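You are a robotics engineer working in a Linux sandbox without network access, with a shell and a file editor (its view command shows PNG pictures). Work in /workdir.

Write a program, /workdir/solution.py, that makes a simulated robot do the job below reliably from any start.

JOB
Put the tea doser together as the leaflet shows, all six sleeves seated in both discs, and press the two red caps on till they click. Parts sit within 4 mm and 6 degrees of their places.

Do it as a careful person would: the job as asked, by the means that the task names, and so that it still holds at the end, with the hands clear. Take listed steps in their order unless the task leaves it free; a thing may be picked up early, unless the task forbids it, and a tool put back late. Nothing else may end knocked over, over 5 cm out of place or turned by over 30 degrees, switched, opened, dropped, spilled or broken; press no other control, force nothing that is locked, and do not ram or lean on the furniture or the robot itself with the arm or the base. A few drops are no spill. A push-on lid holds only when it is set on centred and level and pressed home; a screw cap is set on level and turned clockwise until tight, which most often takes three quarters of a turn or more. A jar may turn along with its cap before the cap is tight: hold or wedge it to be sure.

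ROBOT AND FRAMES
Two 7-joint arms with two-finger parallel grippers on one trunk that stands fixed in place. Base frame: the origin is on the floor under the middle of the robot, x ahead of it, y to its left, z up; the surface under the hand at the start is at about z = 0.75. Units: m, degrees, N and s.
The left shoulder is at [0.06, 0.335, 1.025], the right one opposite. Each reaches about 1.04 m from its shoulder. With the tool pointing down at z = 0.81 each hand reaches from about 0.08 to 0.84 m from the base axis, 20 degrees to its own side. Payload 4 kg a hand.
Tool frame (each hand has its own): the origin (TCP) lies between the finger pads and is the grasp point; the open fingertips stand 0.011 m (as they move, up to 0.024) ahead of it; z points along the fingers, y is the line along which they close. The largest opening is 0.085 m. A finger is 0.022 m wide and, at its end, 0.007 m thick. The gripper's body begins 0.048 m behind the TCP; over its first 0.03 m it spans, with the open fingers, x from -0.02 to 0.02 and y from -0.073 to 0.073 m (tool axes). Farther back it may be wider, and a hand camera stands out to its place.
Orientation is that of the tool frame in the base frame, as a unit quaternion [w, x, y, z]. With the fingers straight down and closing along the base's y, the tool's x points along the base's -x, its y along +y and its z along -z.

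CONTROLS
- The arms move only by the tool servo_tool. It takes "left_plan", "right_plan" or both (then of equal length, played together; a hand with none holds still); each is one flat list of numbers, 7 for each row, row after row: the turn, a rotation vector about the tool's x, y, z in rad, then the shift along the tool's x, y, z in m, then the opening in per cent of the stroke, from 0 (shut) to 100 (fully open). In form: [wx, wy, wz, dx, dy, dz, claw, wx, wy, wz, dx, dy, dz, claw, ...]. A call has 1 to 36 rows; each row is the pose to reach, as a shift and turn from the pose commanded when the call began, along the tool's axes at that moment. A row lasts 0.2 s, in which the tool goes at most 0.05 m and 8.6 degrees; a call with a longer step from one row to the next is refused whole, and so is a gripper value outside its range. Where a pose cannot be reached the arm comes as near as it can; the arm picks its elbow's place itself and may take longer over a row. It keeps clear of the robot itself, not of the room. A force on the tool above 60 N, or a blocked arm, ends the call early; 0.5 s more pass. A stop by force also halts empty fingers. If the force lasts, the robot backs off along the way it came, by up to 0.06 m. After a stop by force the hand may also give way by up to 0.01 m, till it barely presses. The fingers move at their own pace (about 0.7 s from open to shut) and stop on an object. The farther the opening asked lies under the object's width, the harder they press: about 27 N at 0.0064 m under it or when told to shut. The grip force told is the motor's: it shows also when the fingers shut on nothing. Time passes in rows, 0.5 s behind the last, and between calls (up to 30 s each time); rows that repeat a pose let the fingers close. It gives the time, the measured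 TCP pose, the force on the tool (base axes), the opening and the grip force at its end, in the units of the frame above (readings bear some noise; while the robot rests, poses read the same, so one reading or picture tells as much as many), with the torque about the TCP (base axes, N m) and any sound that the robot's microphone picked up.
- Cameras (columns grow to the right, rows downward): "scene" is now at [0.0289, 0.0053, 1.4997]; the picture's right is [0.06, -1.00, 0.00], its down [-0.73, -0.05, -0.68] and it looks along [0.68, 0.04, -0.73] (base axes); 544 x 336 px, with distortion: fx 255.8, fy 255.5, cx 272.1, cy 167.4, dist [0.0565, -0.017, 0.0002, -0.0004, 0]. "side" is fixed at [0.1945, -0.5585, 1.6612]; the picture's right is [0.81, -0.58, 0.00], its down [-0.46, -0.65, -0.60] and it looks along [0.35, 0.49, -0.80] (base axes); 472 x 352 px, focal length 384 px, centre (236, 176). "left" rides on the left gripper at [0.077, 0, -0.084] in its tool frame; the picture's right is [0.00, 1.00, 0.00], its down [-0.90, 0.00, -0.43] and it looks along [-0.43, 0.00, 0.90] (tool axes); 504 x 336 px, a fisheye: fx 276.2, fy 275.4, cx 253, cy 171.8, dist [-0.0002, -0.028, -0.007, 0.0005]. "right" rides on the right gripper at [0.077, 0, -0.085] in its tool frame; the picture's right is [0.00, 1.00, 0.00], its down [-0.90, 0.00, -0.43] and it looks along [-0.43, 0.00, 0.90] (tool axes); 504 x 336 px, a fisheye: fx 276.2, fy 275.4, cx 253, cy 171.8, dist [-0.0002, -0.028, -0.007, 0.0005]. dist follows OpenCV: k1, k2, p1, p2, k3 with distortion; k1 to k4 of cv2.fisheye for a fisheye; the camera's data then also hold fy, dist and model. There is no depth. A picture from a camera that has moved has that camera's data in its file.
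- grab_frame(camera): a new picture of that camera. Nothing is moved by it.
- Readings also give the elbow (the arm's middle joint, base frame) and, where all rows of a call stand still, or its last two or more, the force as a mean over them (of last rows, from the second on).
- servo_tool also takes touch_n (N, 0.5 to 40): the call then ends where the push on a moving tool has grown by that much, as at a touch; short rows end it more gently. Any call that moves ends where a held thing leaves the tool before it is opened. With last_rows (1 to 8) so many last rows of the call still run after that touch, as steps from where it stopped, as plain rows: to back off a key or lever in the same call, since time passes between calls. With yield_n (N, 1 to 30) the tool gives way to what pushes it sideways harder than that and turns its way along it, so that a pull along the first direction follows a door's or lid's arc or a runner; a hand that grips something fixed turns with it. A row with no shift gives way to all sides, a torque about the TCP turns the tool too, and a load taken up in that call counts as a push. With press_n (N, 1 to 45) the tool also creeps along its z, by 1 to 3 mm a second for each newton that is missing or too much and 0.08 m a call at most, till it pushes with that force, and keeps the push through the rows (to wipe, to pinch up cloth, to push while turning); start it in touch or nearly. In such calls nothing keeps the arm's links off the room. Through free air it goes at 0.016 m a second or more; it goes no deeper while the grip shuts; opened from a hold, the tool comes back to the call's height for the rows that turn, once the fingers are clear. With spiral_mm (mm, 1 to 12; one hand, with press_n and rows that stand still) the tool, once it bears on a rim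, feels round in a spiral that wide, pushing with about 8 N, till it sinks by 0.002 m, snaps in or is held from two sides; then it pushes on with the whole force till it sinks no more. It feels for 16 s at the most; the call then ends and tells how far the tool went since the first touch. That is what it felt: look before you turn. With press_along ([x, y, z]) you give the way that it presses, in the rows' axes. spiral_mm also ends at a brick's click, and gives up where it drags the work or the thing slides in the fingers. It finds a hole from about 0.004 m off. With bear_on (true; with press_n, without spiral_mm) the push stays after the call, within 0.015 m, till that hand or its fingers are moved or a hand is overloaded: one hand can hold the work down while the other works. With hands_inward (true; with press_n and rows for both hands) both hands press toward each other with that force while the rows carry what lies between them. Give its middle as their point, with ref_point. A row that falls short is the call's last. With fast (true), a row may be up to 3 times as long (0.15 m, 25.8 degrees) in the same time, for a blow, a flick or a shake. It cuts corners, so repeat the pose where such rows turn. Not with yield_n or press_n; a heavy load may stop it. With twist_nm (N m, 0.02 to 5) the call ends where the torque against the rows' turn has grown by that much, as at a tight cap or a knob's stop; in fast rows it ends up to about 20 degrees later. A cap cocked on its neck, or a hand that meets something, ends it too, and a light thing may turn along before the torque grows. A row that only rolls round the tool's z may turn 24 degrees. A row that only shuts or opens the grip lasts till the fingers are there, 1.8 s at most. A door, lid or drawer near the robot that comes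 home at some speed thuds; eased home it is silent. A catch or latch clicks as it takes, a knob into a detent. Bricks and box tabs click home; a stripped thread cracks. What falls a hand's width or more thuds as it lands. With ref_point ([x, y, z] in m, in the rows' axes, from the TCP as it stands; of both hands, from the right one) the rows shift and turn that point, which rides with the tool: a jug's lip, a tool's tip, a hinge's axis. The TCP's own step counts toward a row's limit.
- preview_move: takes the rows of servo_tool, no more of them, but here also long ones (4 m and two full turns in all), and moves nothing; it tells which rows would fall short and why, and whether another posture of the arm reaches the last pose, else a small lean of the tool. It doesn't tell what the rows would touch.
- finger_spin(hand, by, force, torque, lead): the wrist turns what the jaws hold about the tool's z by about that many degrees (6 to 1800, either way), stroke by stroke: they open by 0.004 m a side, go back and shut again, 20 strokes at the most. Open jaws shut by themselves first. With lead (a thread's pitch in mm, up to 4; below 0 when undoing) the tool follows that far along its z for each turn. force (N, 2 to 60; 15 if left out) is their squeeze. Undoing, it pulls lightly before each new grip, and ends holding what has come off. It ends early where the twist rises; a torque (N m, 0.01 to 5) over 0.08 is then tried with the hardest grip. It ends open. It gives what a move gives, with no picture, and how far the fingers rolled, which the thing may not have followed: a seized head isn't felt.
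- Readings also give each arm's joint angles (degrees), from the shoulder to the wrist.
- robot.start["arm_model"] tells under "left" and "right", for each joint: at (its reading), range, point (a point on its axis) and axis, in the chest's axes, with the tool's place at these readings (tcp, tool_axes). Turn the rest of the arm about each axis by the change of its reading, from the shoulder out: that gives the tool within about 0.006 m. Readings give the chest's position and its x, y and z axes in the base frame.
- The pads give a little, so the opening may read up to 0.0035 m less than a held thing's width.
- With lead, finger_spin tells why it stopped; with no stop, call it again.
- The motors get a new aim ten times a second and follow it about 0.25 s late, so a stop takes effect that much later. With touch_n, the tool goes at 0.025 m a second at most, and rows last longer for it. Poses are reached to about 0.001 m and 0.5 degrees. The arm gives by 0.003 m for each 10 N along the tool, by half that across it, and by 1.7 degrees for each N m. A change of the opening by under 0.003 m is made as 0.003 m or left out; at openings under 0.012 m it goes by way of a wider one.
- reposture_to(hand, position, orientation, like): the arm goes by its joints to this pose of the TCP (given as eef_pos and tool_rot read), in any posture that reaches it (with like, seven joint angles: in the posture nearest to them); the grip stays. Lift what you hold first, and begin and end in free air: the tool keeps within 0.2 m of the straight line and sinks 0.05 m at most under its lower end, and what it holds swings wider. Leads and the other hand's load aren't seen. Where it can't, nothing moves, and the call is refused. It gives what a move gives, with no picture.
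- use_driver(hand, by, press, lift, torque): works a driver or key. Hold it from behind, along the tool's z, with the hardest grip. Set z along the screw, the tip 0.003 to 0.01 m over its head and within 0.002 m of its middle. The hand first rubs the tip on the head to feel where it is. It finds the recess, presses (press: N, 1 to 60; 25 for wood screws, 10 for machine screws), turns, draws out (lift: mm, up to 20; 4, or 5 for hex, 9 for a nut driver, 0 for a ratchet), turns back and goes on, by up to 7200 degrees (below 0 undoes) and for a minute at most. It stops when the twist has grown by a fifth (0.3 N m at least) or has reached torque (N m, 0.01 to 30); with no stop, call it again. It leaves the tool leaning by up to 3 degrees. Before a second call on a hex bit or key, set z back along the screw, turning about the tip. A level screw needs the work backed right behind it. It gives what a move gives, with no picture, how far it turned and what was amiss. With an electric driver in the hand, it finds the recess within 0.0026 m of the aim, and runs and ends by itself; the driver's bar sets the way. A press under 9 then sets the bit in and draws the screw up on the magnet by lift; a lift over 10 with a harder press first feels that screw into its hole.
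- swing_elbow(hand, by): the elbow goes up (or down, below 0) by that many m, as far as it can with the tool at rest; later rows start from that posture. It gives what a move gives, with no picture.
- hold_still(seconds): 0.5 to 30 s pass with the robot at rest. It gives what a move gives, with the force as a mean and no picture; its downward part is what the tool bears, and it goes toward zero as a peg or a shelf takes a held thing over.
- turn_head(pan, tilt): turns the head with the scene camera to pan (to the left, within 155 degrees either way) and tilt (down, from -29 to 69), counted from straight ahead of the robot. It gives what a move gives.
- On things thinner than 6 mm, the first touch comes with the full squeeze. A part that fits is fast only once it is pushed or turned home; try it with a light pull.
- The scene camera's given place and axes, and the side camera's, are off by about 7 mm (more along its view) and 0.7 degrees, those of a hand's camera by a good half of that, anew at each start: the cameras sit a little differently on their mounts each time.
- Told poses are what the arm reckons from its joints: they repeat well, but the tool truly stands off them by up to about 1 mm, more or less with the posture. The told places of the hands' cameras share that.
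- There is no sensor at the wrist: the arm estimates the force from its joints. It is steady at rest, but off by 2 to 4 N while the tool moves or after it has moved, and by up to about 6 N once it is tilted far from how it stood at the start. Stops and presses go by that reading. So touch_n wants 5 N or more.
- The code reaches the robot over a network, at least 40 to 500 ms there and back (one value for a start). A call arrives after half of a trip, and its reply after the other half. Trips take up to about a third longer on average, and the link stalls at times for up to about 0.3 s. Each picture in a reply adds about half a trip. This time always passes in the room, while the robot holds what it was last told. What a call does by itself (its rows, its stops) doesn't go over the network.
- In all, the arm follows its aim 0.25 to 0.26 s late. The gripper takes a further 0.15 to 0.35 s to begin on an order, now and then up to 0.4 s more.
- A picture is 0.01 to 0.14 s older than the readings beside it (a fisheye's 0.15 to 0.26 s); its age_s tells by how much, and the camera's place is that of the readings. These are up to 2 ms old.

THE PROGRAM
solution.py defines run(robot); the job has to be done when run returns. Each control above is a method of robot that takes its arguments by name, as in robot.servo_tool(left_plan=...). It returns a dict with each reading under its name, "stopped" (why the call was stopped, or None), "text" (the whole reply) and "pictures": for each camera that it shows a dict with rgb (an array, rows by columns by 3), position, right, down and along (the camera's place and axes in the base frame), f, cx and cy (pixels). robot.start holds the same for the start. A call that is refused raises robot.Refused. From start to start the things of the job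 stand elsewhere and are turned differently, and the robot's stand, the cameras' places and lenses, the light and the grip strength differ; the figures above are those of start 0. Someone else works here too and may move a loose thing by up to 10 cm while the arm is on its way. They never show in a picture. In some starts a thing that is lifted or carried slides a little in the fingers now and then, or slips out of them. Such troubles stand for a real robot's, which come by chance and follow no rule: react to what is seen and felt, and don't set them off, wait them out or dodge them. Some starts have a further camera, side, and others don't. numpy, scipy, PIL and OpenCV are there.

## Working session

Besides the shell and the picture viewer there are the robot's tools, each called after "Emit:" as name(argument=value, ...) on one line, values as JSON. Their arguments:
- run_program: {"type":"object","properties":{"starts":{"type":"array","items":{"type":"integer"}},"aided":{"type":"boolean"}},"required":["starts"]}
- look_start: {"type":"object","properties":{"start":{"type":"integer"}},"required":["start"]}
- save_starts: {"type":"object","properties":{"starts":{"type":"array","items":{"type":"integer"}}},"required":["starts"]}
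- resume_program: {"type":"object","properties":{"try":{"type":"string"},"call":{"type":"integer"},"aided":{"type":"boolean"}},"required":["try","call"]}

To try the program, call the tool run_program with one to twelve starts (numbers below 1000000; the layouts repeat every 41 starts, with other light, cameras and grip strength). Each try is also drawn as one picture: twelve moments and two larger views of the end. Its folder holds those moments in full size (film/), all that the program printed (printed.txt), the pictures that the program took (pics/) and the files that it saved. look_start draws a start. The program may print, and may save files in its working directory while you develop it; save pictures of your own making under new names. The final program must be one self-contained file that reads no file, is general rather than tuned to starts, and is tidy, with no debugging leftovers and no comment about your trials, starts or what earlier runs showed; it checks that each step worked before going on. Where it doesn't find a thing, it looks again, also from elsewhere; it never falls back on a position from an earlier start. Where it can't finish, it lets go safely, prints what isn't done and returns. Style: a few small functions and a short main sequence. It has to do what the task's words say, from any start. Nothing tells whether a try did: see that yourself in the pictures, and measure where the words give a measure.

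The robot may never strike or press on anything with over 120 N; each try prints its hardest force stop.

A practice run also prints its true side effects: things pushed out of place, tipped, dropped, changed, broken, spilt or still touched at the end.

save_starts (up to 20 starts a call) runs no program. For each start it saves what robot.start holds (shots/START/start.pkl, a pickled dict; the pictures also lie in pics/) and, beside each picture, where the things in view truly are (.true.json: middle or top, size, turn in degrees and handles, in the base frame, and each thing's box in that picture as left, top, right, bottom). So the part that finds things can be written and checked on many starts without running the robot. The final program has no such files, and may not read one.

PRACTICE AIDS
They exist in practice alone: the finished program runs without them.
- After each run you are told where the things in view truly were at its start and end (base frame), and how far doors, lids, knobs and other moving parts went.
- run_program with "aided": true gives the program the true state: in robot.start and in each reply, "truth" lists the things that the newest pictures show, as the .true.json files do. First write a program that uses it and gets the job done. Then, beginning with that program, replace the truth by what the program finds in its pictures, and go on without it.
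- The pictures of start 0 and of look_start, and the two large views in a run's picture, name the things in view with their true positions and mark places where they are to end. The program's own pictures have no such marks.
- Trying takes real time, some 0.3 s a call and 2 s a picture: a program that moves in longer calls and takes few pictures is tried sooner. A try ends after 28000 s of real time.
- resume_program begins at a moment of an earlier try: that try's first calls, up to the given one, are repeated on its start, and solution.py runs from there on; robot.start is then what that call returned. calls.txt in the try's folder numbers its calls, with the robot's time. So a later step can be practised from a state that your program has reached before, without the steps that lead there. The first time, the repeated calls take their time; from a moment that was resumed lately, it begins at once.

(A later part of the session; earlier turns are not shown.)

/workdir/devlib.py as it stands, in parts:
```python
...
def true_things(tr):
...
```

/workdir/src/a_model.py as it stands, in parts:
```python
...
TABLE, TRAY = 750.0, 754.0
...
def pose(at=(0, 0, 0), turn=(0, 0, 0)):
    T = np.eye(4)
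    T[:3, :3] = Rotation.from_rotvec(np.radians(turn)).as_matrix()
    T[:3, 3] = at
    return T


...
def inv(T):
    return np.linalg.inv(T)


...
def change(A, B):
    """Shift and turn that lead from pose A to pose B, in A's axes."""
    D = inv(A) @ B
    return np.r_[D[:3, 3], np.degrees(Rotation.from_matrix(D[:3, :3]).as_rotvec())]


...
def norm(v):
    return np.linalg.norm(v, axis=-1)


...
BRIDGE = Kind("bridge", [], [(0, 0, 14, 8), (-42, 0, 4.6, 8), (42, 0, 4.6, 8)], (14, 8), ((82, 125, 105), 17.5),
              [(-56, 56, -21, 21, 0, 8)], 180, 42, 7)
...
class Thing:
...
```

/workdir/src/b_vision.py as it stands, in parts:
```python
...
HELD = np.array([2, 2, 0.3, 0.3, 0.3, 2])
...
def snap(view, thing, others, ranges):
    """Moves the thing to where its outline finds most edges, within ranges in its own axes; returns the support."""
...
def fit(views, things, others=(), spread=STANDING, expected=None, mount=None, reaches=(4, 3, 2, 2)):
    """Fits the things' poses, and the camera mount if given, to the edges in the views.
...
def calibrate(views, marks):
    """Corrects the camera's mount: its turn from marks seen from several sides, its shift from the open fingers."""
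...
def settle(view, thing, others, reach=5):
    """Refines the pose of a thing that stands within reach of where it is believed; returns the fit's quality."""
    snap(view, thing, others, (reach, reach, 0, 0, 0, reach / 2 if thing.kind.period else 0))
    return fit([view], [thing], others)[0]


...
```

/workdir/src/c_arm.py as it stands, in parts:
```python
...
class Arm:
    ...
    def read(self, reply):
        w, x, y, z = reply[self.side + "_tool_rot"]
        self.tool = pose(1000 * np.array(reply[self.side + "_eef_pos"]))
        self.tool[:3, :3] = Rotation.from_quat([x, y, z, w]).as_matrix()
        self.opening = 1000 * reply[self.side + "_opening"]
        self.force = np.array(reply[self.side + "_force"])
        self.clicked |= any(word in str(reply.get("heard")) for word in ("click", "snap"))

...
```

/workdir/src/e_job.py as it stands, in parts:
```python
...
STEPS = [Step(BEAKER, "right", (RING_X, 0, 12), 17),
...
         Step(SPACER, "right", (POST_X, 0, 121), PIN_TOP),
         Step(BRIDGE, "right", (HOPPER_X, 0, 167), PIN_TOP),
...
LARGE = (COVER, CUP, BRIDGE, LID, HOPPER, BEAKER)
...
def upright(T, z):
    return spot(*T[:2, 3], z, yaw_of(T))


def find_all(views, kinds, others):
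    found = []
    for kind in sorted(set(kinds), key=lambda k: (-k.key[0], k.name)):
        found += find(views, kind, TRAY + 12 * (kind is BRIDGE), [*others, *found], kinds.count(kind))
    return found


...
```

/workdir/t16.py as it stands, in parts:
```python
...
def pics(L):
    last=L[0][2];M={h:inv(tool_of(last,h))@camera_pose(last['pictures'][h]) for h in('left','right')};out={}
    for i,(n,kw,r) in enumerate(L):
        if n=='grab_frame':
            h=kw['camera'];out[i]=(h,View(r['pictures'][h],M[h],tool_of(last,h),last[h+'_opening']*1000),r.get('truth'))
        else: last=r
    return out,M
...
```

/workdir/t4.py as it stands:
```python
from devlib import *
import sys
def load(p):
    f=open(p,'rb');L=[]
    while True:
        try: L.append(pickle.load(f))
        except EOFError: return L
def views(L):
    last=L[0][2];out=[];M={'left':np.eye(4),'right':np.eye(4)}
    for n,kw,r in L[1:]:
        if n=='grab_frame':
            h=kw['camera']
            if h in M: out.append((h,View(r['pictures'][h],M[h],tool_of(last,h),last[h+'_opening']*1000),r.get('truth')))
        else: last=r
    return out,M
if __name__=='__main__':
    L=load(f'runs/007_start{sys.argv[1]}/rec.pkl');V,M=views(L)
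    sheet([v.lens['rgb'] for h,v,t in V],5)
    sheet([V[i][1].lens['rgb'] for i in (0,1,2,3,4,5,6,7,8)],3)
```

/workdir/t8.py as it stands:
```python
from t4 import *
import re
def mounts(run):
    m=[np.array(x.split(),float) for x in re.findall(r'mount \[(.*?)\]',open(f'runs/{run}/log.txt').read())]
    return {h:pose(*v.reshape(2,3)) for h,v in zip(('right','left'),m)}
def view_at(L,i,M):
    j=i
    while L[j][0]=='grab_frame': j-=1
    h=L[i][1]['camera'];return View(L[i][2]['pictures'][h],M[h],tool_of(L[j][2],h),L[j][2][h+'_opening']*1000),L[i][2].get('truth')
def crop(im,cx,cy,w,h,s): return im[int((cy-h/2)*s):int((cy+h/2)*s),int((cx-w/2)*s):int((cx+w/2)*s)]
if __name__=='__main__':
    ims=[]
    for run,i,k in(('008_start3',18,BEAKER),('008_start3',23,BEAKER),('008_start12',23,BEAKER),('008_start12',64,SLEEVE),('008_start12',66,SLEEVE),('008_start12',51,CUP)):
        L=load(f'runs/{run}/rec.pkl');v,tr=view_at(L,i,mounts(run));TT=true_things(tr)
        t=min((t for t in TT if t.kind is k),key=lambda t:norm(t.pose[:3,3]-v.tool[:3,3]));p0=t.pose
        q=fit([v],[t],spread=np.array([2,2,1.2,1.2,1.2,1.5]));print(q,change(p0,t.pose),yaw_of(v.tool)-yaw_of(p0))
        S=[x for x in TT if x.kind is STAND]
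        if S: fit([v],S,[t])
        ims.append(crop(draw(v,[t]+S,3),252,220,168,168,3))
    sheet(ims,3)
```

```bash
cd /workdir && cat src/e_job.py src/z_dev.py
```

```text
# ---------------------------------------------------------------- keeping track

@dataclass(eq=False)
class Step:
    kind: Kind
    side: str           # which hand does it
    seat: tuple         # the part's place on the stand
    entry: float        # the height on the stand at which its foot first meets something
    turning: bool = False        # whether it turns with the discs

    @property
    def hover(self):
        """The height at which its foot clears everything round its seat."""
        return TABLE + (104 if self.kind is BEAKER else max(PIN_TOP, self.entry) + 8)


STEPS = [Step(BEAKER, "right", (RING_X, 0, 12), 17),
         Step(CUP, "left", (0, 0, CUP_Z), PIN_TOP, True),
         *[Step(SLEEVE, "left", (*SIX[k], 98), 104, True) for k in (3, 2, 4, 1, 5, 0)],
         Step(COVER, "left", (0, 0, 132), PIN_TOP, True),
         Step(SPACER, "right", (POST_X, 0, 121), PIN_TOP),
         Step(BRIDGE, "right", (HOPPER_X, 0, 167), PIN_TOP),
         Step(CAP, "right", (POST_X, 0, 176), PIN_TOP),
         Step(CAP, "right", (0, 0, 176), PIN_TOP),
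         Step(HOPPER, "right", (HOPPER_X, 0, 143), 176),
         Step(LID, "right", (HOPPER_X, 0, 234), 241)]
LARGE = (COVER, CUP, BRIDGE, LID, HOPPER, BEAKER)


class Bench:
    """What has been done, and where the doser and the loose parts are believed to be."""

    def __init__(self):
        self.todo, self.done, self.loose = list(STEPS), [], []
        self.doser = Thing(STAND, spot(0, 0, TABLE))
        self.twist = 0          # how far the discs are turned from the stand
        parts = [Thing(STAND, np.eye(4))] + [Thing(step.kind, pose(step.seat)) for step in STEPS]
        self.room = {step: room_costs(step.kind, pose(step.seat), parts[:k + 1], NARROW) for k, step in enumerate(STEPS)}

    def things(self, without=None):
        return [thing for thing in (self.doser, *self.loose) if thing is not without]

    def level(self, kind=CAP):
        """The height at which the tool passes over everything with such a part in it."""
        return TABLE + max(drum[4] for drum in self.doser.kind.drums) + kind.grip_z + 36

    def seat(self, step):
        """The pose that the step's part is to get."""
        return upright(self.doser.pose, TABLE) @ spot(0, 0, 0, self.twist * step.turning) @ pose(step.seat)

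    def fitted(self, frame):
        return [Thing(step.kind, inv(frame) @ self.seat(step)) for step in self.done]

    def reshape(self):
        self.doser.kind = joined(STAND, self.fitted(upright(self.doser.pose, TABLE)))

    def strain(self, arms, stand, reach):
        """The cost of the hardest step still to do, were the stand at that place."""
        return max((self.room[step] + reach_costs(arms[step.side], stand @ pose(step.seat) @ grips(step.kind),
                                                  step.hover + step.kind.grip_z + 10, reach)).min()
                   for step in self.todo)


def upright(T, z):
    return spot(*T[:2, 3], z, yaw_of(T))


def find_all(views, kinds, others):
    found = []
    for kind in sorted(set(kinds), key=lambda k: (-k.key[0], k.name)):
        found += find(views, kind, TRAY + 12 * (kind is BRIDGE), [*others, *found], kinds.count(kind))
    return found


def find_stand(arm, bench):
    """Looks for the stand from one side after another; returns the last view."""
    for x, y, heading in ((580, 0, -15), (660, 100, -45), (600, -100, -20), (480, 0, 0)):
        arm.travel(aimed((x, y * arm.outward, 1060), heading * arm.outward, 32), bench.level())
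        view = arm.look()
        for doser in find([view], bench.doser.kind, TABLE):
            bench.doser = doser
            return view
    raise Trouble("the stand is not to be seen")


def survey(arm, bench):
    """Looks over the arm's half of the table from several sides and finds the parts that it has yet to fit."""
    kinds = [step.kind for step in bench.todo if step.side == arm.side]
    bench.loose = [thing for thing in bench.loose if thing.kind not in kinds]
    arm.go(at_height(arm.aim, max(bench.level(), arm.aim[2, 3])))
    arm.asked = STROKE
    arm.travel(aimed((600, 210 * arm.outward, 1070), 0, 27), bench.level())
    views = [arm.look()]
    marks = find_all(views, [kind for kind in kinds if kind in LARGE], [])
    middle = np.mean([mark.pose[:3, 3] for mark in marks], 0) - (35, 0, 0)
    for heading, tilt in ((-60, 35), (35, 15), (0, 45)):
        arm.travel(watching(middle, 350, heading * arm.outward, tilt), bench.level())
        views.append(arm.look())
    if not arm.calibrated:
        calibrate(views, marks)
        arm.calibrated = True
    find_stand(arm, bench)
    bench.loose += find_all(views, kinds, bench.things())
    say("   found", [(t.kind.name[:4], *t.pose[:2, 3].round().astype(int), round(yaw_of(t.pose))) for t in [bench.doser] + bench.loose if t.kind in kinds or t is bench.doser])  #DBG


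# ---------------------------------------------------------------- handling a part

def take(arm, bench, part, grip):
    """Looks at the part from just above, and shuts the fingers on it."""
    kind, others = part.kind, bench.things(without=part)
    arm.asked = min(kind.width + 2 * WIDE, STROKE)
    arm.travel(moved(part.pose @ grip, UP * 55), bench.level())
    before = part.pose
    quality = settle(arm.look(), part, others)
    say("   part", round(quality, 2), change(before, part.pose).round(1))  #DBG
    if quality < 0.5:
        raise Trouble(f"the {kind.name} is not where it was")
    part.pose = upright(part.pose, before[2, 3])
    target = part.pose @ grip
    arm.go(moved(target, UP * 40))
    if arm.feel(-40 * UP, 10, 5):
        raise Trouble(f"something is in the way of the {kind.name}")
    arm.fingers(kind.width - 7)
    if not arm.grips(kind):
        raise Trouble(f"the {kind.name} is not between the fingers")


def pick(arm, bench, part, grip):
    take(arm, bench, part, grip)
    before = part.pose
    quality = settle(arm.look(), part, bench.things(without=part), 3)
    say("   gripped", round(quality, 2), change(before, part.pose).round(1), "point", apply(inv(arm.tool) @ part.pose, UP * part.kind.grip_z).round(1))  #DBG
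    bench.loose.remove(part)
    arm.taken_from = upright(part.pose, before[2, 3])
    arm.load, arm.hold = part, inv(arm.tool) @ arm.taken_from


def sight(arm, bench, step):
    """Measures the held part and its seat in one picture."""
    view, part = arm.look(), arm.load
    if not arm.grips(part.kind):
        raise Trouble(f"the {part.kind.name} has slipped out")
    part.pose = arm.tool @ arm.hold
    snap(view, part, [], (2, 2, 0, 0, 0, 0))
    quality = fit([view], [part], spread=HELD, expected=[arm.tool @ arm.hold])[0]
    say("   held", round(quality, 2), change(arm.tool @ arm.hold, part.pose).round(1))  #DBG
    arm.hold = inv(arm.tool) @ part.pose
    doser = Thing(bench.doser.kind, upright(bench.doser.pose, TABLE))
    count = Edges(view, doser, [part], 1).count
    quality = settle(view, doser, [part])
    say("   doser", count, round(quality, 2), change(bench.doser.pose, doser.pose).round(1))  #DBG
    if quality > 0.45:
        bench.doser = doser
    elif count > 60:
        raise Trouble("the stand is not where it was")
    if step.kind in (SLEEVE, COVER):
        place = bench.seat(STEPS[1])
        cup = Thing(joined(CUP, bench.fitted(place)[2:]), place)
        quality = settle(view, cup, [part, Thing(STAND, doser.pose)], 3)
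        say("   cup", round(quality, 2), change(place, cup.pose).round(1), "twist", round(bench.twist, 1))  #DBG
        if quality > 0.45:
            bench.doser.pose = moved(bench.doser.pose, (cup.pose - place)[:3, 3])
            bench.twist += yaw_of(inv(place) @ cup.pose)
            bench.reshape()


NUDGES = [(0, 0)] * 2 + [(r * np.cos(a), r * np.sin(a)) for r, n in ((1.3, 6), (2.6, 9))
                         for a in np.linspace(0, 2 * np.pi, n, endpoint=False)]


def insert(arm, bench, step, turn):
    """Lowers the held part into its seat; where it catches, it is lifted and tried again a little to one side."""
    height = step.entry - step.seat[2]
    for attempt, nudge in enumerate(NUDGES):
        target = bench.seat(step) @ turn
        twist = (0, 2, -2)[attempt % 3] * (step.kind is COVER and height < 12 and attempt > 1)
        arm.go(target @ spot(*nudge, height + 3, twist) @ inv(arm.hold))
        say("   aligned", change(target, arm.tool @ arm.hold).round(1))  #DBG
        if not arm.feel(-UP * (height + 23), 10, 2.5):
            raise Trouble(f"the {step.kind.name} meets no seat")
        height = (arm.tool @ arm.hold - target)[2, 3]
        say("   down", attempt, change(target, arm.tool @ arm.hold).round(1))  #DBG
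        if height < 2.5:
            return
        if attempt % 7 == 0:
            arm.go(moved(arm.aim, UP * 8))
            sight(arm, bench, step)
    raise Trouble(f"the {step.kind.name} does not go into its place")


def place(arm, bench, step, turn):
    """Carries the held part to its seat and leaves it there. `turn` is how it will be turned from the seat's pose."""
    kind, part = step.kind, arm.load

    def over_seat(level):
        return at_height(bench.seat(step) @ turn, level) @ inv(arm.hold)

    stage = at_height(over_seat(0), bench.level(kind))
    stage = moved(stage, spot(0, 0, 0, yaw_of(stage))[:3, 0] * -(25 + 1.6 * (56 if kind is BRIDGE else kind.key[0])))
    arm.travel(stage, bench.level(kind))
    sight(arm, bench, step)
    arm.go(over_seat(step.hover))
    sight(arm, bench, step)
    if step.hover > TABLE + step.entry + 10:
        arm.go(over_seat(step.hover))
        if arm.feel(UP * (TABLE + step.entry + 6 - step.hover), 10, 5):
            raise Trouble(f"something is in the way of the {kind.name}")
        sight(arm, bench, step)
    arm.clicked = False
    insert(arm, bench, step, turn)
    if kind is COVER:
        arm.go(arm.aim @ arm.hold @ spot(0, 0, 0.5, -bench.twist) @ inv(arm.hold))
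        bench.twist = 0
    part.pose, arm.load = bench.seat(step), None
    arm.fingers(kind.width + 2 * NARROW)
    arm.go(moved(arm.aim, UP * (step.hover - part.pose[2, 3])))
    before = part.pose
    quality = settle(arm.look(), part, bench.things(), 3)
    say("   SEATED", step.kind.name, round(quality, 2), change(before, part.pose).round(1))  #DBG
    if kind is CAP:
        press(arm, part)
    bench.done.append(bench.todo.pop(0))
    bench.reshape()
    arm.go(stage)


def press(arm, cap):
    """Pushes the cap home with the shut fingertips, straight down and ever harder, till it clicks."""
    over = aimed(cap.pose[:3, 3] + UP * 30, yaw_of(arm.aim), 180 - lean_of(arm.aim)) @ pose((10, 0, -tip_ahead(0)))
    arm.go(moved(over, UP * 5))
    arm.fingers(0)
    arm.go(over)
    rest = arm.force
    arm.feel(-28 * UP, 6, 2.5)
    for force in (15, 22, 30, 45):
        if not arm.clicked:
            aside = (arm.force - rest) * (0.4, 0.4, 0)
            arm.servo([moved(arm.aim, aside)] * 8, press_n=force, press_along=(-over[2, :3]).tolist())
            say("   press", force, (arm.force - rest).round(1), (arm.tool[:3, 3] - over[:3, 3]).round(1), arm.clicked)  #DBG
    arm.servo([moved(arm.aim, UP * z) for z in (10, 20, 30, 45, 60, 75, 75)])
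    arm.aim = arm.tool
    if not arm.clicked:
        raise Trouble("the cap does not click")


def put_back(arm, bench):
    """Sets a held part down where it was taken from."""
    part, arm.load = arm.load, None
    if part and arm.grips(part.kind):
        arm.travel(moved(arm.taken_from, UP * 35) @ inv(arm.hold), bench.level(part.kind))
        arm.feel(-40 * UP, 7, 3)
        arm.fingers(part.kind.width + 2 * WIDE)


def pull_stand(arm, arms, bench):
    """Slides the stand, by one stroke, over bare table toward a place where every remaining step is within reach."""
    view = find_stand(arm, bench)
    stand = Thing(bench.doser.kind, bench.doser.pose)
    foot = apply(stand.pose, np.mgrid[-112:144:8, -68:69:8, 0:1].reshape(3, -1).T)

    def blocked(shift):
        cells = np.vstack([foot + shift, foot + shift / 2])
        red, green, blue = view.sample(view.project(cells[None]))[0].T
        return ((red - green < 0.05 * (red + green + blue)) & view.shows(cells, [stand])).sum()

    shifts = [np.array([x, y, 0]) for x in range(-200, 1, 10) for y in range(-80, 81, 10)]
    shifts.sort(key=lambda shift: norm(shift) + 2 * blocked(shift))
    shift = next((s for s in shifts if np.isfinite(bench.strain(arms, moved(stand.pose, s), REACH - 10))), None)
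    if shift is None:
        raise Trouble("there is no place for the stand within reach")
    say("PULL", shift, "blocked", blocked(shift), blocked(0 * shift))  #DBG
    shift = shift / max(np.ceil(norm(shift) / 60), 1)
    rest = [Thing(replace(stand.kind, drums=stand.kind.drums[1:2] + stand.kind.drums[4:]), stand.pose)]
    costs = room_costs(STAND, stand.pose, rest, WIDE) + reach_costs(arm, stand.pose @ grips(STAND), bench.level())
    costs += reach_costs(arm, moved(stand.pose, shift) @ grips(STAND), bench.level())
    grip = choose(STAND, costs, costs)[0]
    say("   tilt", round(180 - lean_of(grip)), "heading", round(yaw_of(stand.pose @ grip)))  #DBG
    take(arm, bench, bench.doser, grip)
    level = arm.aim
    arm.servo([moved(level, UP * z) for z in (3, 6, 9, 11)])
    arm.feel(shift * (1 + 5 / max(norm(shift), 1)), 15, 5)
    arm.servo([at_height(arm.tool, level[2, 3])] * 3)
    arm.fingers(STAND.width + 2 * WIDE)
    find_stand(arm, bench)
    say("   pulled", (bench.doser.pose - stand.pose)[:3, 3].round(1), round(yaw_of(bench.doser.pose) - yaw_of(stand.pose), 1))  #DBG


def do_step(arm, bench, step):
    parts = [thing for thing in bench.loose if thing.kind is step.kind]
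    if not parts:
        raise Trouble(f"no loose {step.kind.name} is to be seen")
    part, kind, seat = min(parts, key=lambda thing: abs(thing.pose[1, 3])), step.kind, bench.seat(step)
    others = bench.things(without=part)
    here, there = choose(
        kind, room_costs(kind, part.pose, others, WIDE) + reach_costs(arm, part.pose @ grips(kind), bench.level(kind)),
        room_costs(kind, seat, others, NARROW) + reach_costs(arm, seat @ grips(kind), step.hover + kind.grip_z + 10))
    say("STEP", step.kind.name, "tilt", round(180 - lean_of(here)), "headings", round(yaw_of(part.pose @ here)), round(yaw_of(seat @ there)))  #DBG
    pick(arm, bench, part, here)
    place(arm, bench, step, there @ inv(here))


def run(robot):
    arms = {side: Arm(robot, side) for side in ("left", "right")}
    bench = Bench()
    for arm in arms.values():
        arm.unfold()
    working, troubles, stale = None, 0, set(arms)
    while bench.todo and troubles < 5:
        step = bench.todo[0]
        arm = arms[step.side]
        if working not in (None, arm):
            working.travel(working.parking, bench.level())
        working = arm
        try:
            if arm.side in stale:
                survey(arm, bench)
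                stale.remove(arm.side)
            for _ in range(5):
                if np.isinf(bench.strain(arms, bench.doser.pose, REACH)):
                    pull_stand(arm, arms, bench)
            do_step(arm, bench, step)
        except Trouble as trouble:
            say("TROUBLE", trouble)  #DBG
            print(step.kind.name, trouble)
            troubles += 1
            put_back(arm, bench)
            stale.add(arm.side)
    working.travel(working.parking, bench.level())
    print("left to do:", [step.kind.name for step in bench.todo])


import pickle, time, traceback
_log = open('log.txt', 'w')
def say(*a):
    print(*a, file=_log); _log.flush()
def short(t): return '' if not t else 'TOUCH' if 'as much as was asked' in t else 'STOP '+t
def extra(r):
    std=('stopped','text','time','pictures','truth','chest position','chest axes','head pan, tilt')
    lines=[l for l in r['text'].split('\n') if not l.startswith(('time:','left_','right_','chest ','head pan','left joints','right joints'))]
    keys={k:v for k,v in r.items() if k not in std and not k.startswith(('left','right'))}
    return f't={r.get("time")} {lines or ""} {keys or ""}'
class Recorder:
    def __init__(s,robot):
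        s.r=robot;s.start=robot.start;s.Refused=robot.Refused;s.f=open('rec.pkl','wb');pickle.dump(('start',{},robot.start),s.f);s.n=0;s.known={}
    def __getattr__(s,n):
        def call(**kw):
            r=getattr(s.r,n)(**kw);s.n+=1;pickle.dump((n,kw,r),s.f);s.f.flush()
            if n=='grab_frame': say('      [pic',s.n,']')
            if n=='grab_frame' and r.get('truth'):
                for t in r['truth']:
                    key=(t['name'],tuple(t['centre']),t['yaw'],t['tilt'])
                    if key not in s.known: say('      TRUTH',*key,t['foot_top_z'])
                    s.known[key]=1
            return r
        return call
_run=run
def run(robot):
    np.set_printoptions(precision=2,suppress=True,linewidth=200,legacy='1.25')
    rec=Recorder(robot)
    for t in robot.start.get('truth') or []: rec.known[(t['name'],tuple(t['centre']),t['yaw'],t['tilt'])]=1
    try: _run(rec)
    except Exception:
        say(traceback.format_exc()); print(traceback.format_exc()[-300:])
```

View /workdir/start0/pics/000_scene.png

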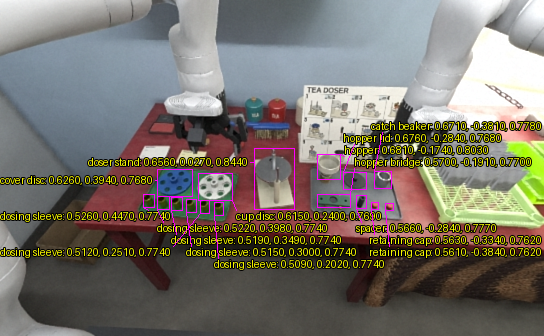

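```bash
cd /workdir && cat devlib.py lg tr.sh t15.py t16.py t17.py; nproc; ls runs/020_start7; cat shots/0/pics/000_scene.true.json 2>/dev/null | head -c 2500
```

```text
import os
os.environ['OMP_NUM_THREADS']='1';os.environ['OPENBLAS_NUM_THREADS']='1'
import glob,pickle,json,time
from PIL import Image
say=print
for f in sorted(glob.glob('/workdir/src/[a-y]_*.py')): exec(compile(open(f).read(),f,'exec'))
np.set_printoptions(precision=2,suppress=True,linewidth=170)
NAMES={'doser stand':STAND,'cup disc':CUP,'cover disc':COVER,'dosing sleeve':SLEEVE,'spacer':SPACER,'hopper bridge':BRIDGE,'hopper':HOPPER,'hopper lid':LID,'catch beaker':BEAKER,'retaining cap':CAP}
def true_things(tr):
    out=[]
    for t in tr:
        k=NAMES.get(t['name'])
        if k is None: continue
        T=spot(t['centre'][0]*1000,t['centre'][1]*1000,t['foot_top_z'][0]*1000,t['yaw'])
        if k is STAND: T=T@spot(-15,0,0)
        out.append(Thing(k,T))
    return out
def tool_of(r,h):
    q=r[h+'_tool_rot'];T=pose(np.array(r[h+'_eef_pos'])*1000);T[:3,:3]=Rotation.from_quat([*q[1:],q[0]]).as_matrix();return T
def draw(view,things,s=2,col=(255,0,255)):
    im=cv2.resize(view.lens['rgb'],None,fx=s,fy=s,interpolation=cv2.INTER_CUBIC)
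    for t in things:
        e=Edges(view,t,things,2)
        for u,v in view.project(e.points): cv2.circle(im,(int((u*s+(s-1)/2)*16),int((v*s+(s-1)/2)*16)),13,col,-1,cv2.LINE_AA,4)
    return im
def sheet(ims,cols,f='/workdir/tmp/a.png'):
    ims=list(ims)
    while len(ims)%cols: ims.append(ims[0]*0)
    Image.fromarray(np.vstack([np.hstack(ims[i:i+cols]) for i in range(0,len(ims),cols)])).save(f)
#!/bin/bash
# lg RUNDIR [pattern]: compact log
grep -v -E 'servo|\[pic|TRUTH' runs/$1*/log.txt | sed -E 's/ +/ /g; s/\[ /[/g' | awk '/^STEP|^TROUBLE|^PULL/{printf "\n%s |", $0; next}{printf "%s |", $0}' | cut -c1-${2:-700}; echo
#!/bin/bash
# tr.sh RUN: steps with troubles or retries
for d in runs/$1*; do echo "== $d"; ./lg $(basename $d) 5000 | grep -E 'TROUBLE|PULL|down [1-9]' | sed -E 's/\| found [^|]*//g; s/\| aligned [^|]*//g; s/\| (held|doser|cup) [^|]*//g' | cut -c1-${2:-420}; done
from t8 import *
import sys
for d in sorted(sum((glob.glob(f'runs/{a}*') for a in sys.argv[1:]),[])):
    L=load(d+'/rec.pkl');ref=None;last={}
    for i,(n,kw,r) in enumerate(L):
        if n!='grab_frame':
            cur=r
            if ref and cur[ref[0]+'_grasp_force']<5: ref=None
            continue
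        h=kw['camera']
        if cur[h+'_grasp_force']<5 or not r.get('truth'): continue
        T=tool_of(cur,h);t=min(r['truth'],key=lambda t:norm(np.array(t['centre'])*1000-apply(T,np.array([0,0,25.]))) if t['name']!='doser stand' else 999)
        if ref: t=min((x for x in r['truth'] if x['name']==ref[1]),key=lambda t:norm(np.array(t['centre'])*1000-T[:3,3]),default=t)
        H=spot(*T[:3,3],yaw_of(T));v=np.r_[apply(inv(H),np.array(t['centre'])*1000),wrap(t['yaw']-yaw_of(T)),t['tilt']]
        if ref is None: ref=(h,t['name'],v);continue
        dv=v-ref[2];dv[3]=wrap(dv[3])
        if norm(dv[:3])>2.3 or abs(dv[3])>2 or dv[4]>1.5: print(d,i,t['name'],dv.round(1))
from t4 import *
from multiprocessing import Pool
import re
say=lambda *a:None
import devlib; devlib.say=say
def pics(L):
    last=L[0][2];M={h:inv(tool_of(last,h))@camera_pose(last['pictures'][h]) for h in('left','right')};out={}
    for i,(n,kw,r) in enumerate(L):
        if n=='grab_frame':
            h=kw['camera'];out[i]=(h,View(r['pictures'][h],M[h],tool_of(last,h),last[h+'_opening']*1000),r.get('truth'))
        else: last=r
    return out,M
def job(d):
    L=load(d+'/rec.pkl');P,M=pics(L);log=open(d+'/log.txt').read();out=[]
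    for h in('right','left'):
        V=[p for p in P.values() if p[0]==h][:4];m0=M[h].copy()
        kinds=[s.kind for s in STEPS if s.side==h and s.kind in LARGE]
        marks=find_all([V[0][1]],kinds,[]);calibrate([p[1] for p in V],marks)
        errs=[];pts=[]
        for i in map(int,re.findall(r'\[pic (\d+) \]\n(?: +TRUTH.*\n)*   (?:part|gripped)',log)):
            if P[i][0]!=h: continue
            v=P[i][1];TT=true_things(P[i][2]);t=min(TT,key=lambda t:norm(t.pose[:2,3]-v.tool[:2,3]));p0=t.pose
            if t.kind is STAND: continue
            q=settle(v,t,TT,3);e=(t.pose-p0)[:3,3];errs.append(np.r_[e[:2],e@spot(0,0,0,yaw_of(v.tool))[:3,:2]])
        errs=np.array(errs)
        out.append(f'{d} {h:5} dm {change(m0,M[h])} base-frame err {np.median(errs[:,:2],0)} heading-frame {np.median(errs[:,2:],0)} sd {errs[:,:2].std(0)}')
    return '\n'.join(out)
if __name__=='__main__':
    with Pool(8) as p: print('\n'.join(p.map(job,sorted(glob.glob(f'runs/{sys.argv[1]}*')))))
from t16 import *
L=load(f'runs/{sys.argv[1]}/rec.pkl');P,M=pics(L)
sheet([P[int(i)][1].lens['rgb'] for i in sys.argv[2:]],2)
2
calls.txt
film
film.png
log.txt
pics
printed.txt
rec.pkl
solution.py
{"time_s": 0.0, "things": [{"name": "doser stand", "centre": [0.656, 0.027, 0.844], "size": [0.24, 0.128, 0.187], "yaw": 11.0, "tilt": 0, "foot_top_z": [0.75, 0.937], "box": [254, 148, 294, 209]}, {"name": "cup disc", "centre": [0.615, 0.24, 0.769], "size": [0.125, 0.124, 0.03], "yaw": -79.0, "tilt": 0, "foot_top_z": [0.754, 0.784], "box": [198, 173, 232, 200]}, {"name": "cover disc", "centre": [0.626, 0.394, 0.768], "size": [0.125, 0.124, 0.028], "yaw": -79.0, "tilt": 0, "foot_top_z": [0.754, 0.782], "box": [157, 169, 192, 196]}, {"name": "dosing sleeve", "centre": [0.526, 0.447, 0.774], "size": [0.026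, 0.026, 0.04], "yaw": -94.0, "tilt": 0, "foot_top_z": [0.754, 0.794], "box": [143, 194, 154, 207]}, {"name": "dosing sleeve", "centre": [0.522, 0.398, 0.774], "size": [0.026, 0.026, 0.04], "yaw": -94.0, "tilt": 0, "foot_top_z": [0.754, 0.794], "box": [157, 196, 169, 209]}, {"name": "dosing sleeve", "centre": [0.519, 0.349, 0.774], "size": [0.026, 0.026, 0.04], "yaw": -94.0, "tilt": 0, "foot_top_z": [0.754, 0.794], "box": [171, 197, 182, 210]}, {"name": "dosing sleeve", "centre": [0.515, 0.3, 0.774], "size": [0.026, 0.026, 0.04], "yaw": -94.0, "tilt": 0, "foot_top_z": [0.754, 0.794], "box": [186, 199, 196, 212]}, {"name": "dosing sleeve", "centre": [0.512, 0.251, 0.774], "size": [0.026, 0.026, 0.04], "yaw": -94.0, "tilt": 0, "foot_top_z": [0.754, 0.794], "box": [200, 200, 209, 213]}, {"name": "dosing sleeve", "centre": [0.509, 0.202, 0.774], "size": [0.026, 0.026, 0.04], "yaw": -94.0, "tilt": 0, "foot_top_z": [0.754, 0.794], "box": [214, 202, 223, 215]}, {"name": "spacer", "centre": [0.566, -0.284, 0.777], "size": [0.02, 0.02, 0.046], "yaw": -93.0, "tilt": 0, "foot_top_z": [0.754, 0.8], "box": [356, 195, 366, 208]}, {"name": "hopper bridge", "centre": [0.57, -0.191, 0.77], "size": [0.112, 0.042, 0.008], "yaw": -93.0, "tilt": 0, "foot_top_z": [0.766, 0.774], "box": [317, 194, 350, 207]}, {"name": "hopper", "centre": [0.681, -0.174, 0.803], "size": [0.08, 0.08, 0.098], "yaw": -93.0, "tilt": 0, "foot_top_z": [0.754, 0.852], "box": [317, 154, 340, 179]}, {"name": "hopper lid", "centre": [0.676, -0.284, 0.768], "size": [0.082, 0.082, 0.028], "yaw": -93.0, "tilt": 0, "foot_top_z": [0.754, 0.782], "box": [343, 172, 366, 189]}, {"name": "catch beaker", "centre": [0.671, -0.381, 0.778], "size": [0.046, 0.046, 0.048], "yaw": -93.0, "tilt": 0, "foot_top_z": [0.754, 0.802], "box": [374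, 171, 391, 188]}, {"name": "retaining cap", "centre": [0.563, -0.334, 0.762], "size":
```

```bash
cd /workdir && cat t4.py | head -20; sed -n 1,60p runs/020_start7/log.txt | cut -c1-200; python t15.py 018 020 021
```

```text
from devlib import *
import sys
def load(p):
    f=open(p,'rb');L=[]
    while True:
        try: L.append(pickle.load(f))
        except EOFError: return L
def views(L):
    last=L[0][2];out=[];M={'left':np.eye(4),'right':np.eye(4)}
    for n,kw,r in L[1:]:
        if n=='grab_frame':
            h=kw['camera']
            if h in M: out.append((h,View(r['pictures'][h],M[h],tool_of(last,h),last[h+'_opening']*1000),r.get('truth')))
        else: last=r
    return out,M
if __name__=='__main__':
    L=load(f'runs/007_start{sys.argv[1]}/rec.pkl');V,M=views(L)
    sheet([v.lens['rgb'] for h,v,t in V],5)
    sheet([V[i][1].lens['rgb'] for i in (0,1,2,3,4,5,6,7,8)],3)
      servo right 11 {} at [ 600.2 -209.9 1069.8] miss [ 0.1 -0.1  0.3  0.1 -0.2  0.1] F [0.3 0.3 1.4] open 85.2  t=20.0  
      [pic 4 ]
      servo right 11 {} at [ 641.4 -350.7  993.7] miss [-0.4 -0.2  0.1 -0.   0.1  0.2] F [-1.  -1.6  2. ] open 85.2  t=24.9  
      [pic 6 ]
      servo right 16 {} at [ 688.  -294.1 1005.7] miss [-0.6  0.2  0.1  0.2 -0.1 -0.2] F [-0.7 -1.4  2.1] open 85.2  t=29.1  
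      [pic 8 ]
      servo right 9 {} at [ 558.9 -287.2  993.4] miss [-0.3  0.1 -0.7  0.1 -0.2  0. ] F [ 1.8 -0.9  2.6] open 85.2  t=32.6  
      [pic 10 ]
   mount [ 2.5  -1.86  2.8   0.13 -0.2  -0.25] fingers [ 0.74 -1.38 -0.48] [0.54 0.52 0.25]
      servo right 11 {} at [ 579.8   -0.3 1059.6] miss [-0.4  0.2  0.2 -0.1 -0.2 -0.1] F [ 0.1 -0.5  2.3] open 85.2  t=36.6  
      [pic 12 ]
   found [('stan', 705, -9, -173), ('lid', 740, -315, 0), ('hopp', 754, -207, 0), ('beak', 727, -413, 0), ('brid', 643, -215, 82), ('cap', 624, -357, 0), ('cap', 617, -406, 0), ('spac', 631, -307, 0)]
STEP beaker tilt 25 headings -5 17
      servo right 20 {} at [ 722.7 -412.4  865.1] miss [-0.4  0.1 -0.3 -0.1 -0.3  0. ] F [ 0.5 -1.8  1.8] open 58.3  t=56.8  
      [pic 14 ]
   part 0.91 [ 0.3  0.4 -0.1  0.   0.1  0. ]
      servo right 3 {} at [ 723.8 -412.1  850.6] miss [ 0.6  0.1 -0.4 -0.1 -0.3  0. ] F [ 0.  -0.9  1.7] open 58.3  t=58.4  
      servo right 9 {'touch_n': 10} at [ 723.3 -412.4  809.5] miss [-0.4  0.4  0.5 -0.1 -0.2  0. ] F [-0.1 -0.5  2.3] open 58.3  t=60.9  
      servo right 4 {} at [ 723.2 -412.3  809.9] miss [-0.4  0.3  0.1 -0.   0.4  0. ] F [-0.3 -0.9  2.3] open 46.1  t=62.9  
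      [pic 18 ]
      TRUTH hopper bridge (0.643, -0.215, 0.77) -98.0 0 [0.766, 0.774]
      TRUTH catch beaker (0.727, -0.413, 0.778) -98.0 0 [0.754, 0.802]
   gripped 0.86 [ 0.  -0.1  0.   0.   0.1  0. ] point [ 0.3 -0.2 10. ]
      servo right 21 {} at [ 542.4  -40.7 1017.5] miss [-1.5 -0.1  0.9 -0.  -0.1 -0.1] F [-0.3 -1.1  0.5] open 46.1  t=68.1  
      [pic 20 ]
      TRUTH catch beaker (0.547, -0.04, 0.986) -75.0 0 [0.962, 1.01]
   held 0.91 [ 0.1  0.2  0.2  0.   0.2 -0. ]
   doser 433 0.87 [ 0.1  0.4 -0.3  0.  -0.1 -0. ]
      servo right 6 {} at [600.  -23.6 910.7] miss [ 0.6  0.1 -0.8 -0.   0.3  0.1] F [ 0.3 -1.8  0.9] open 46.1  t=70.3  
      [pic 22 ]
      TRUTH catch beaker (0.604, -0.022, 0.879) -75.0 1 [0.855, 0.903]
   held 0.83 [ 0.  -0.1 -0.  -0.1 -0.1  0. ]
   doser 237 0.8 [-0.6 -0.3 -0.1  0.   0.2  0.1]
      servo right 3 {} at [600.9 -23.7 910.7] miss [ 0.6  0.5 -0.8 -0.1  0.4  0.2] F [ 0.2 -1.8  1.3] open 46.1  t=71.9  
      servo right 17 {'touch_n': 10} at [601.3 -22.9 829. ] miss [ 0.7 -0.3  0.3  0.   0.3  0.1] F [ 0.8 -1.8  1.5] open 46.1  t=76.0  
      [pic 25 ]
      TRUTH catch beaker (0.606, -0.022, 0.798) -75.0 1 [0.773, 0.822]
   held 0.89 [ 0.2  0.   0.4 -0.1 -0.1 -0. ]
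   doser 142 0.75 [-0.2 -0.3  0.2 -0.1 -0.1  0.1]
      servo right 3 {} at [601.  -22.7 825.9] miss [ 0.7 -0.4 -0.2  0.1  0.1 -0.2] F [ 0.6 -0.9  1.2] open 46.1  t=77.6  
   aligned [ 0.7  0.3  8.5 -0.  -0.1  0.2]
      servo right 12 {'touch_n': 10} at [600.5 -22.9 820.5] miss [  9.8  -0.3 -20.8   0.1   0.4  -0.2] F [-0.1 -1.9  2. ] open 46.1 TOUCH t=79.5 ["stopped in row 6 (right hand): the force on the tool 
   down 0 [ 0.5  0.3  3.1 -0.  -0.4  0.3]
      servo right 3 {} at [601.5 -23.7 828.7] miss [ 0.7  1.1  0.1 -0.   0.  -0. ] F [ 0.  -1.6  0.4] open 46.1  t=80.7  
      [pic 29 ]
      TRUTH catch beaker (0.606, -0.022, 0.797) -75.0 0 [0.773, 0.821]
   held 0.92 [-0.3  0.3 -0.2  0.1  0.  -0. ]
   doser 140 0.75 [ 0.2 -0.  -0.4  0.   0.2  0.1]
      servo right 3 {} at [601.3 -23.3 824.3] miss [ 0.8 -0.  -0.2 -0.4 -0.3  0.3] F [ 0.2 -0.6  0.9] open 46.1  t=82.5  
   aligned [ 0.3 -0.3  6.7 -0.2  0.4 -0.4]
      servo right 11 {'touch_n': 10} at [600.8 -23.7 817.8] miss [  8.5   0.2 -18.2  -0.1  -0.    0.3] F [-0.8 -1.2  1.2] open 46.1 TOUCH t=84.5 ["stopped in row 7 (right hand): the force on the tool 
   down 1 [-0.1 -0.3  0.2 -0.   0.1 -0.4]
      servo right 4 {} at [600.8 -23.7 817.8] miss [ 0.   0.  -0.   0.1  0.   0. ] F [-0.3 -1.   0.9] open 52.1  t=86.3  
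      servo right 5 {} at [601.8 -23.  909.6] miss [ 1.  -0.4  0.7  0.2 -0.3 -0.1] F [ 2.  -1.7  1.4] open 52.1  t=88.0  
      [pic 34 ]
      TRUTH catch beaker (0.605, -0.022, 0.786) -76.0 0 [0.762, 0.81]
   SEATED beaker 0.94 [-0.5  0.5  0.1 -0.  -0.  -0. ]
      servo right 6 {} at [ 544.1  -40.4 1019.7] miss [ 1.   0.2 -0.3  0.  -0.2  0.1] F [-0.8 -2.   1.7] open 52.1  t=90.2  
      servo right 15 {} at [ 471.4 -459.6 1070.7] miss [ 1.6 -0.4 -0.   0.  -0.4 -0.2] F [ 1.6 -0.8  1.3] open 52.1  t=93.9  
      servo left 11 {} at [ 599.6  209.8 1070.1] miss [-0.3  0.2 -0.3 -0.2 -0.2 -0.1] F [-2.2  1.5  1.1] open 85.2  t=96.7  
runs/018_start2 56 catch beaker [ 0.1 -0.4 -0.3  2.7  0. ]
runs/018_start2 58 catch beaker [ 0.2 -0.2  0.3  2.7  0. ]
runs/018_start2 61 catch beaker [ 0.5 -0.2 -0.2  2.2  0. ]
runs/018_start2 217 cover disc [-0.6 -0.4 -0.4  3.6  0. ]
runs/018_start2 219 cover disc [-0.2 -0.1 -0.   3.6  0. ]
runs/018_start2 267 retaining cap [-0.5 -0.2 -0.6 -8.2  1. ]
runs/018_start2 269 retaining cap [-0.7 -0.4 -0.1 -8.1  1. ]
runs/020_start0 242 hopper bridge [ 2.2 -0.1  1.   0.1  0. ]
runs/020_start0 262 retaining cap [-0.3  0.2  1.   0.1  2. ]
runs/020_start4 215 spacer [-0.1  1.   0.3  0.6  2. ]
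runs/020_start4 255 retaining cap [-0.4  0.   1.2  3.7 11. ]
runs/020_start6 85 dosing sleeve [-1.1 -2.1 -0.7 -1.3  1. ]
runs/020_start7 76 dosing sleeve [-2.3  0.4 -1.6 -1.1  1. ]
runs/020_start7 109 dosing sleeve [-0.2 -0.5 -0.1 -4.4  0. ]
runs/020_start7 111 dosing sleeve [ 0.2 -0.6 -0.7 -4.3  0. ]
runs/020_start7 114 dosing sleeve [ 0.4 -0.5 -0.8 -4.2  0. ]
runs/020_start7 133 dosing sleeve [ 0.9 -0.4 -0.   0.6  2. ]
runs/021_start2 142 hopper [ 0.7  0.7 -3.4  1.   2. ]
runs/021_start7 32 dosing sleeve [ 0.6  0.2 -0.2  4.8 -1. ]
runs/021_start7 43 dosing sleeve [ 1.3  0.7  0.2 -2.9  1. ]
runs/021_start7 98 dosing sleeve [-0.8  0.   0.2 -4.1  1. ]
```

```bash
cd /workdir && cat > t18.py <<'EOF'
from t16 import *
def calibrated(d):
    L=load(d+'/rec.pkl');P,M=pics(L)
    for h in('right','left'):
        V=[p for p in P.values() if p[0]==h][:4]
        if len(V)<4: continue
        kinds=[s.kind for s in STEPS if s.side==h and s.kind in LARGE]
        calibrate([p[1] for p in V],find_all([V[0][1]],kinds,[]))
    return L,P,open(d+'/log.txt').read()
def tags(log):
    return [(int(i),t) for i,t in re.findall(r'\[pic (\d+) \]\n(?: +TRUTH.*\n)*   (part|gripped|held|SEATED)',log)]
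def job(d):
    L,P,log=calibrated(d);out=[]
    for i,tag in tags(log):
        h,v,tr=P[i]
        if tag=='gripped':
            TT=true_things(tr);t=min(TT,key=lambda t:norm(t.pose[:2,3]-v.tool[:2,3]));z=t.pose[2,3];z=TRAY+12*(t.kind is BRIDGE)
            t.pose=upright(t.pose,z);settle(v,t,TT,3);t.pose=upright(t.pose,z);hold=inv(v.tool)@t.pose;kind=t.kind
        if tag=='held':
            res=[]
            for spread in (HELD,np.array([3,3,3,3,3,5.])):
                p=Thing(kind,v.tool@hold)
                snap(v,p,[],(2,2,0,0,0,0) if spread is HELD else (3,3,4,0,0,0))
                q=fit([v],[p],spread=spread,expected=[v.tool@hold])[0]
                res+=[q,*change(v.tool@hold,p.pose)]
            out.append((d,i,kind.name,res))
    return out
if __name__=='__main__':
    with Pool(2) as p: R=sum(p.map(job,sorted(glob.glob('runs/020*')+glob.glob('runs/021_start[27]'))),[])
    pickle.dump(R,open('tmp/held.pkl','wb'))
    for k in sorted({r[2] for r in R}):
        A=np.array([r[3] for r in R if r[2]==k])
        print(k,len(A),'q',A[:,0].mean().round(2),A[:,0].min().round(2),'loose q',A[:,7].mean().round(2),'max gain',(A[:,7]-A[:,0]).max().round(2),'mean',A[:,8:].mean(0),'sd',A[:,8:].std(0))
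    for r in R:
        if r[0].endswith('021_start2') and r[2]=='hopper': print(r[1],np.array(r[3]))
EOF
time python t18.py
```

```text
beaker 26 q 0.83 0.7 loose q 0.85 max gain 0.13 mean [ 0.05 -0.2  -0.46 -0.24 -0.08 -0.  ] sd [0.28 0.5  0.57 0.53 0.37 0.  ]
bridge 16 q 0.77 0.67 loose q 0.8 max gain 0.08 mean [ 0.06  0.08 -0.61 -0.02  0.37 -0.03] sd [0.1  0.1  0.23 0.44 0.52 0.13]
cap 36 q 0.82 0.25 loose q 0.85 max gain 0.22 mean [-0.08 -0.22 -1.02 -0.04 -0.06  0.  ] sd [0.25 0.21 0.57 0.43 0.59 0.  ]
cover disc 16 q 0.81 0.75 loose q 0.8 max gain 0.04 mean [-0.03  0.13 -0.49 -0.29  0.1   0.16] sd [0.07 0.13 0.36 0.48 0.24 0.35]
cup disc 16 q 0.75 0.63 loose q 0.75 max gain 0.07 mean [ 0.1   0.02 -0.28 -0.07  0.22  0.04] sd [0.09 0.05 0.27 0.22 0.38 0.08]
hopper 24 q 0.57 0.38 loose q 0.72 max gain 0.38 mean [ 0.26 -0.13  0.98 -0.05 -0.18 -0.  ] sd [0.38 0.21 0.6  0.13 0.25 0.  ]
lid 16 q 0.62 0.4 loose q 0.71 max gain 0.3 mean [-0.07  0.05 -1.36  0.52 -0.06 -0.  ] sd [0.06 0.07 0.54 0.33 0.31 0.  ]
sleeve 147 q 0.66 0.48 loose q 0.7 max gain 0.24 mean [ 0.   -0.02  0.85 -0.32  0.09  0.  ] sd [0.35 0.55 1.14 0.8  0.62 0.  ]
spacer 23 q 0.66 0.45 loose q 0.71 max gain 0.27 mean [ 0.   -0.34 -1.37 -0.03  0.01 -0.  ] sd [0.3  0.32 0.68 0.52 0.31 0.  ]
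real	0m22.477s
user	0m38.606s
sys	0m2.146s
```

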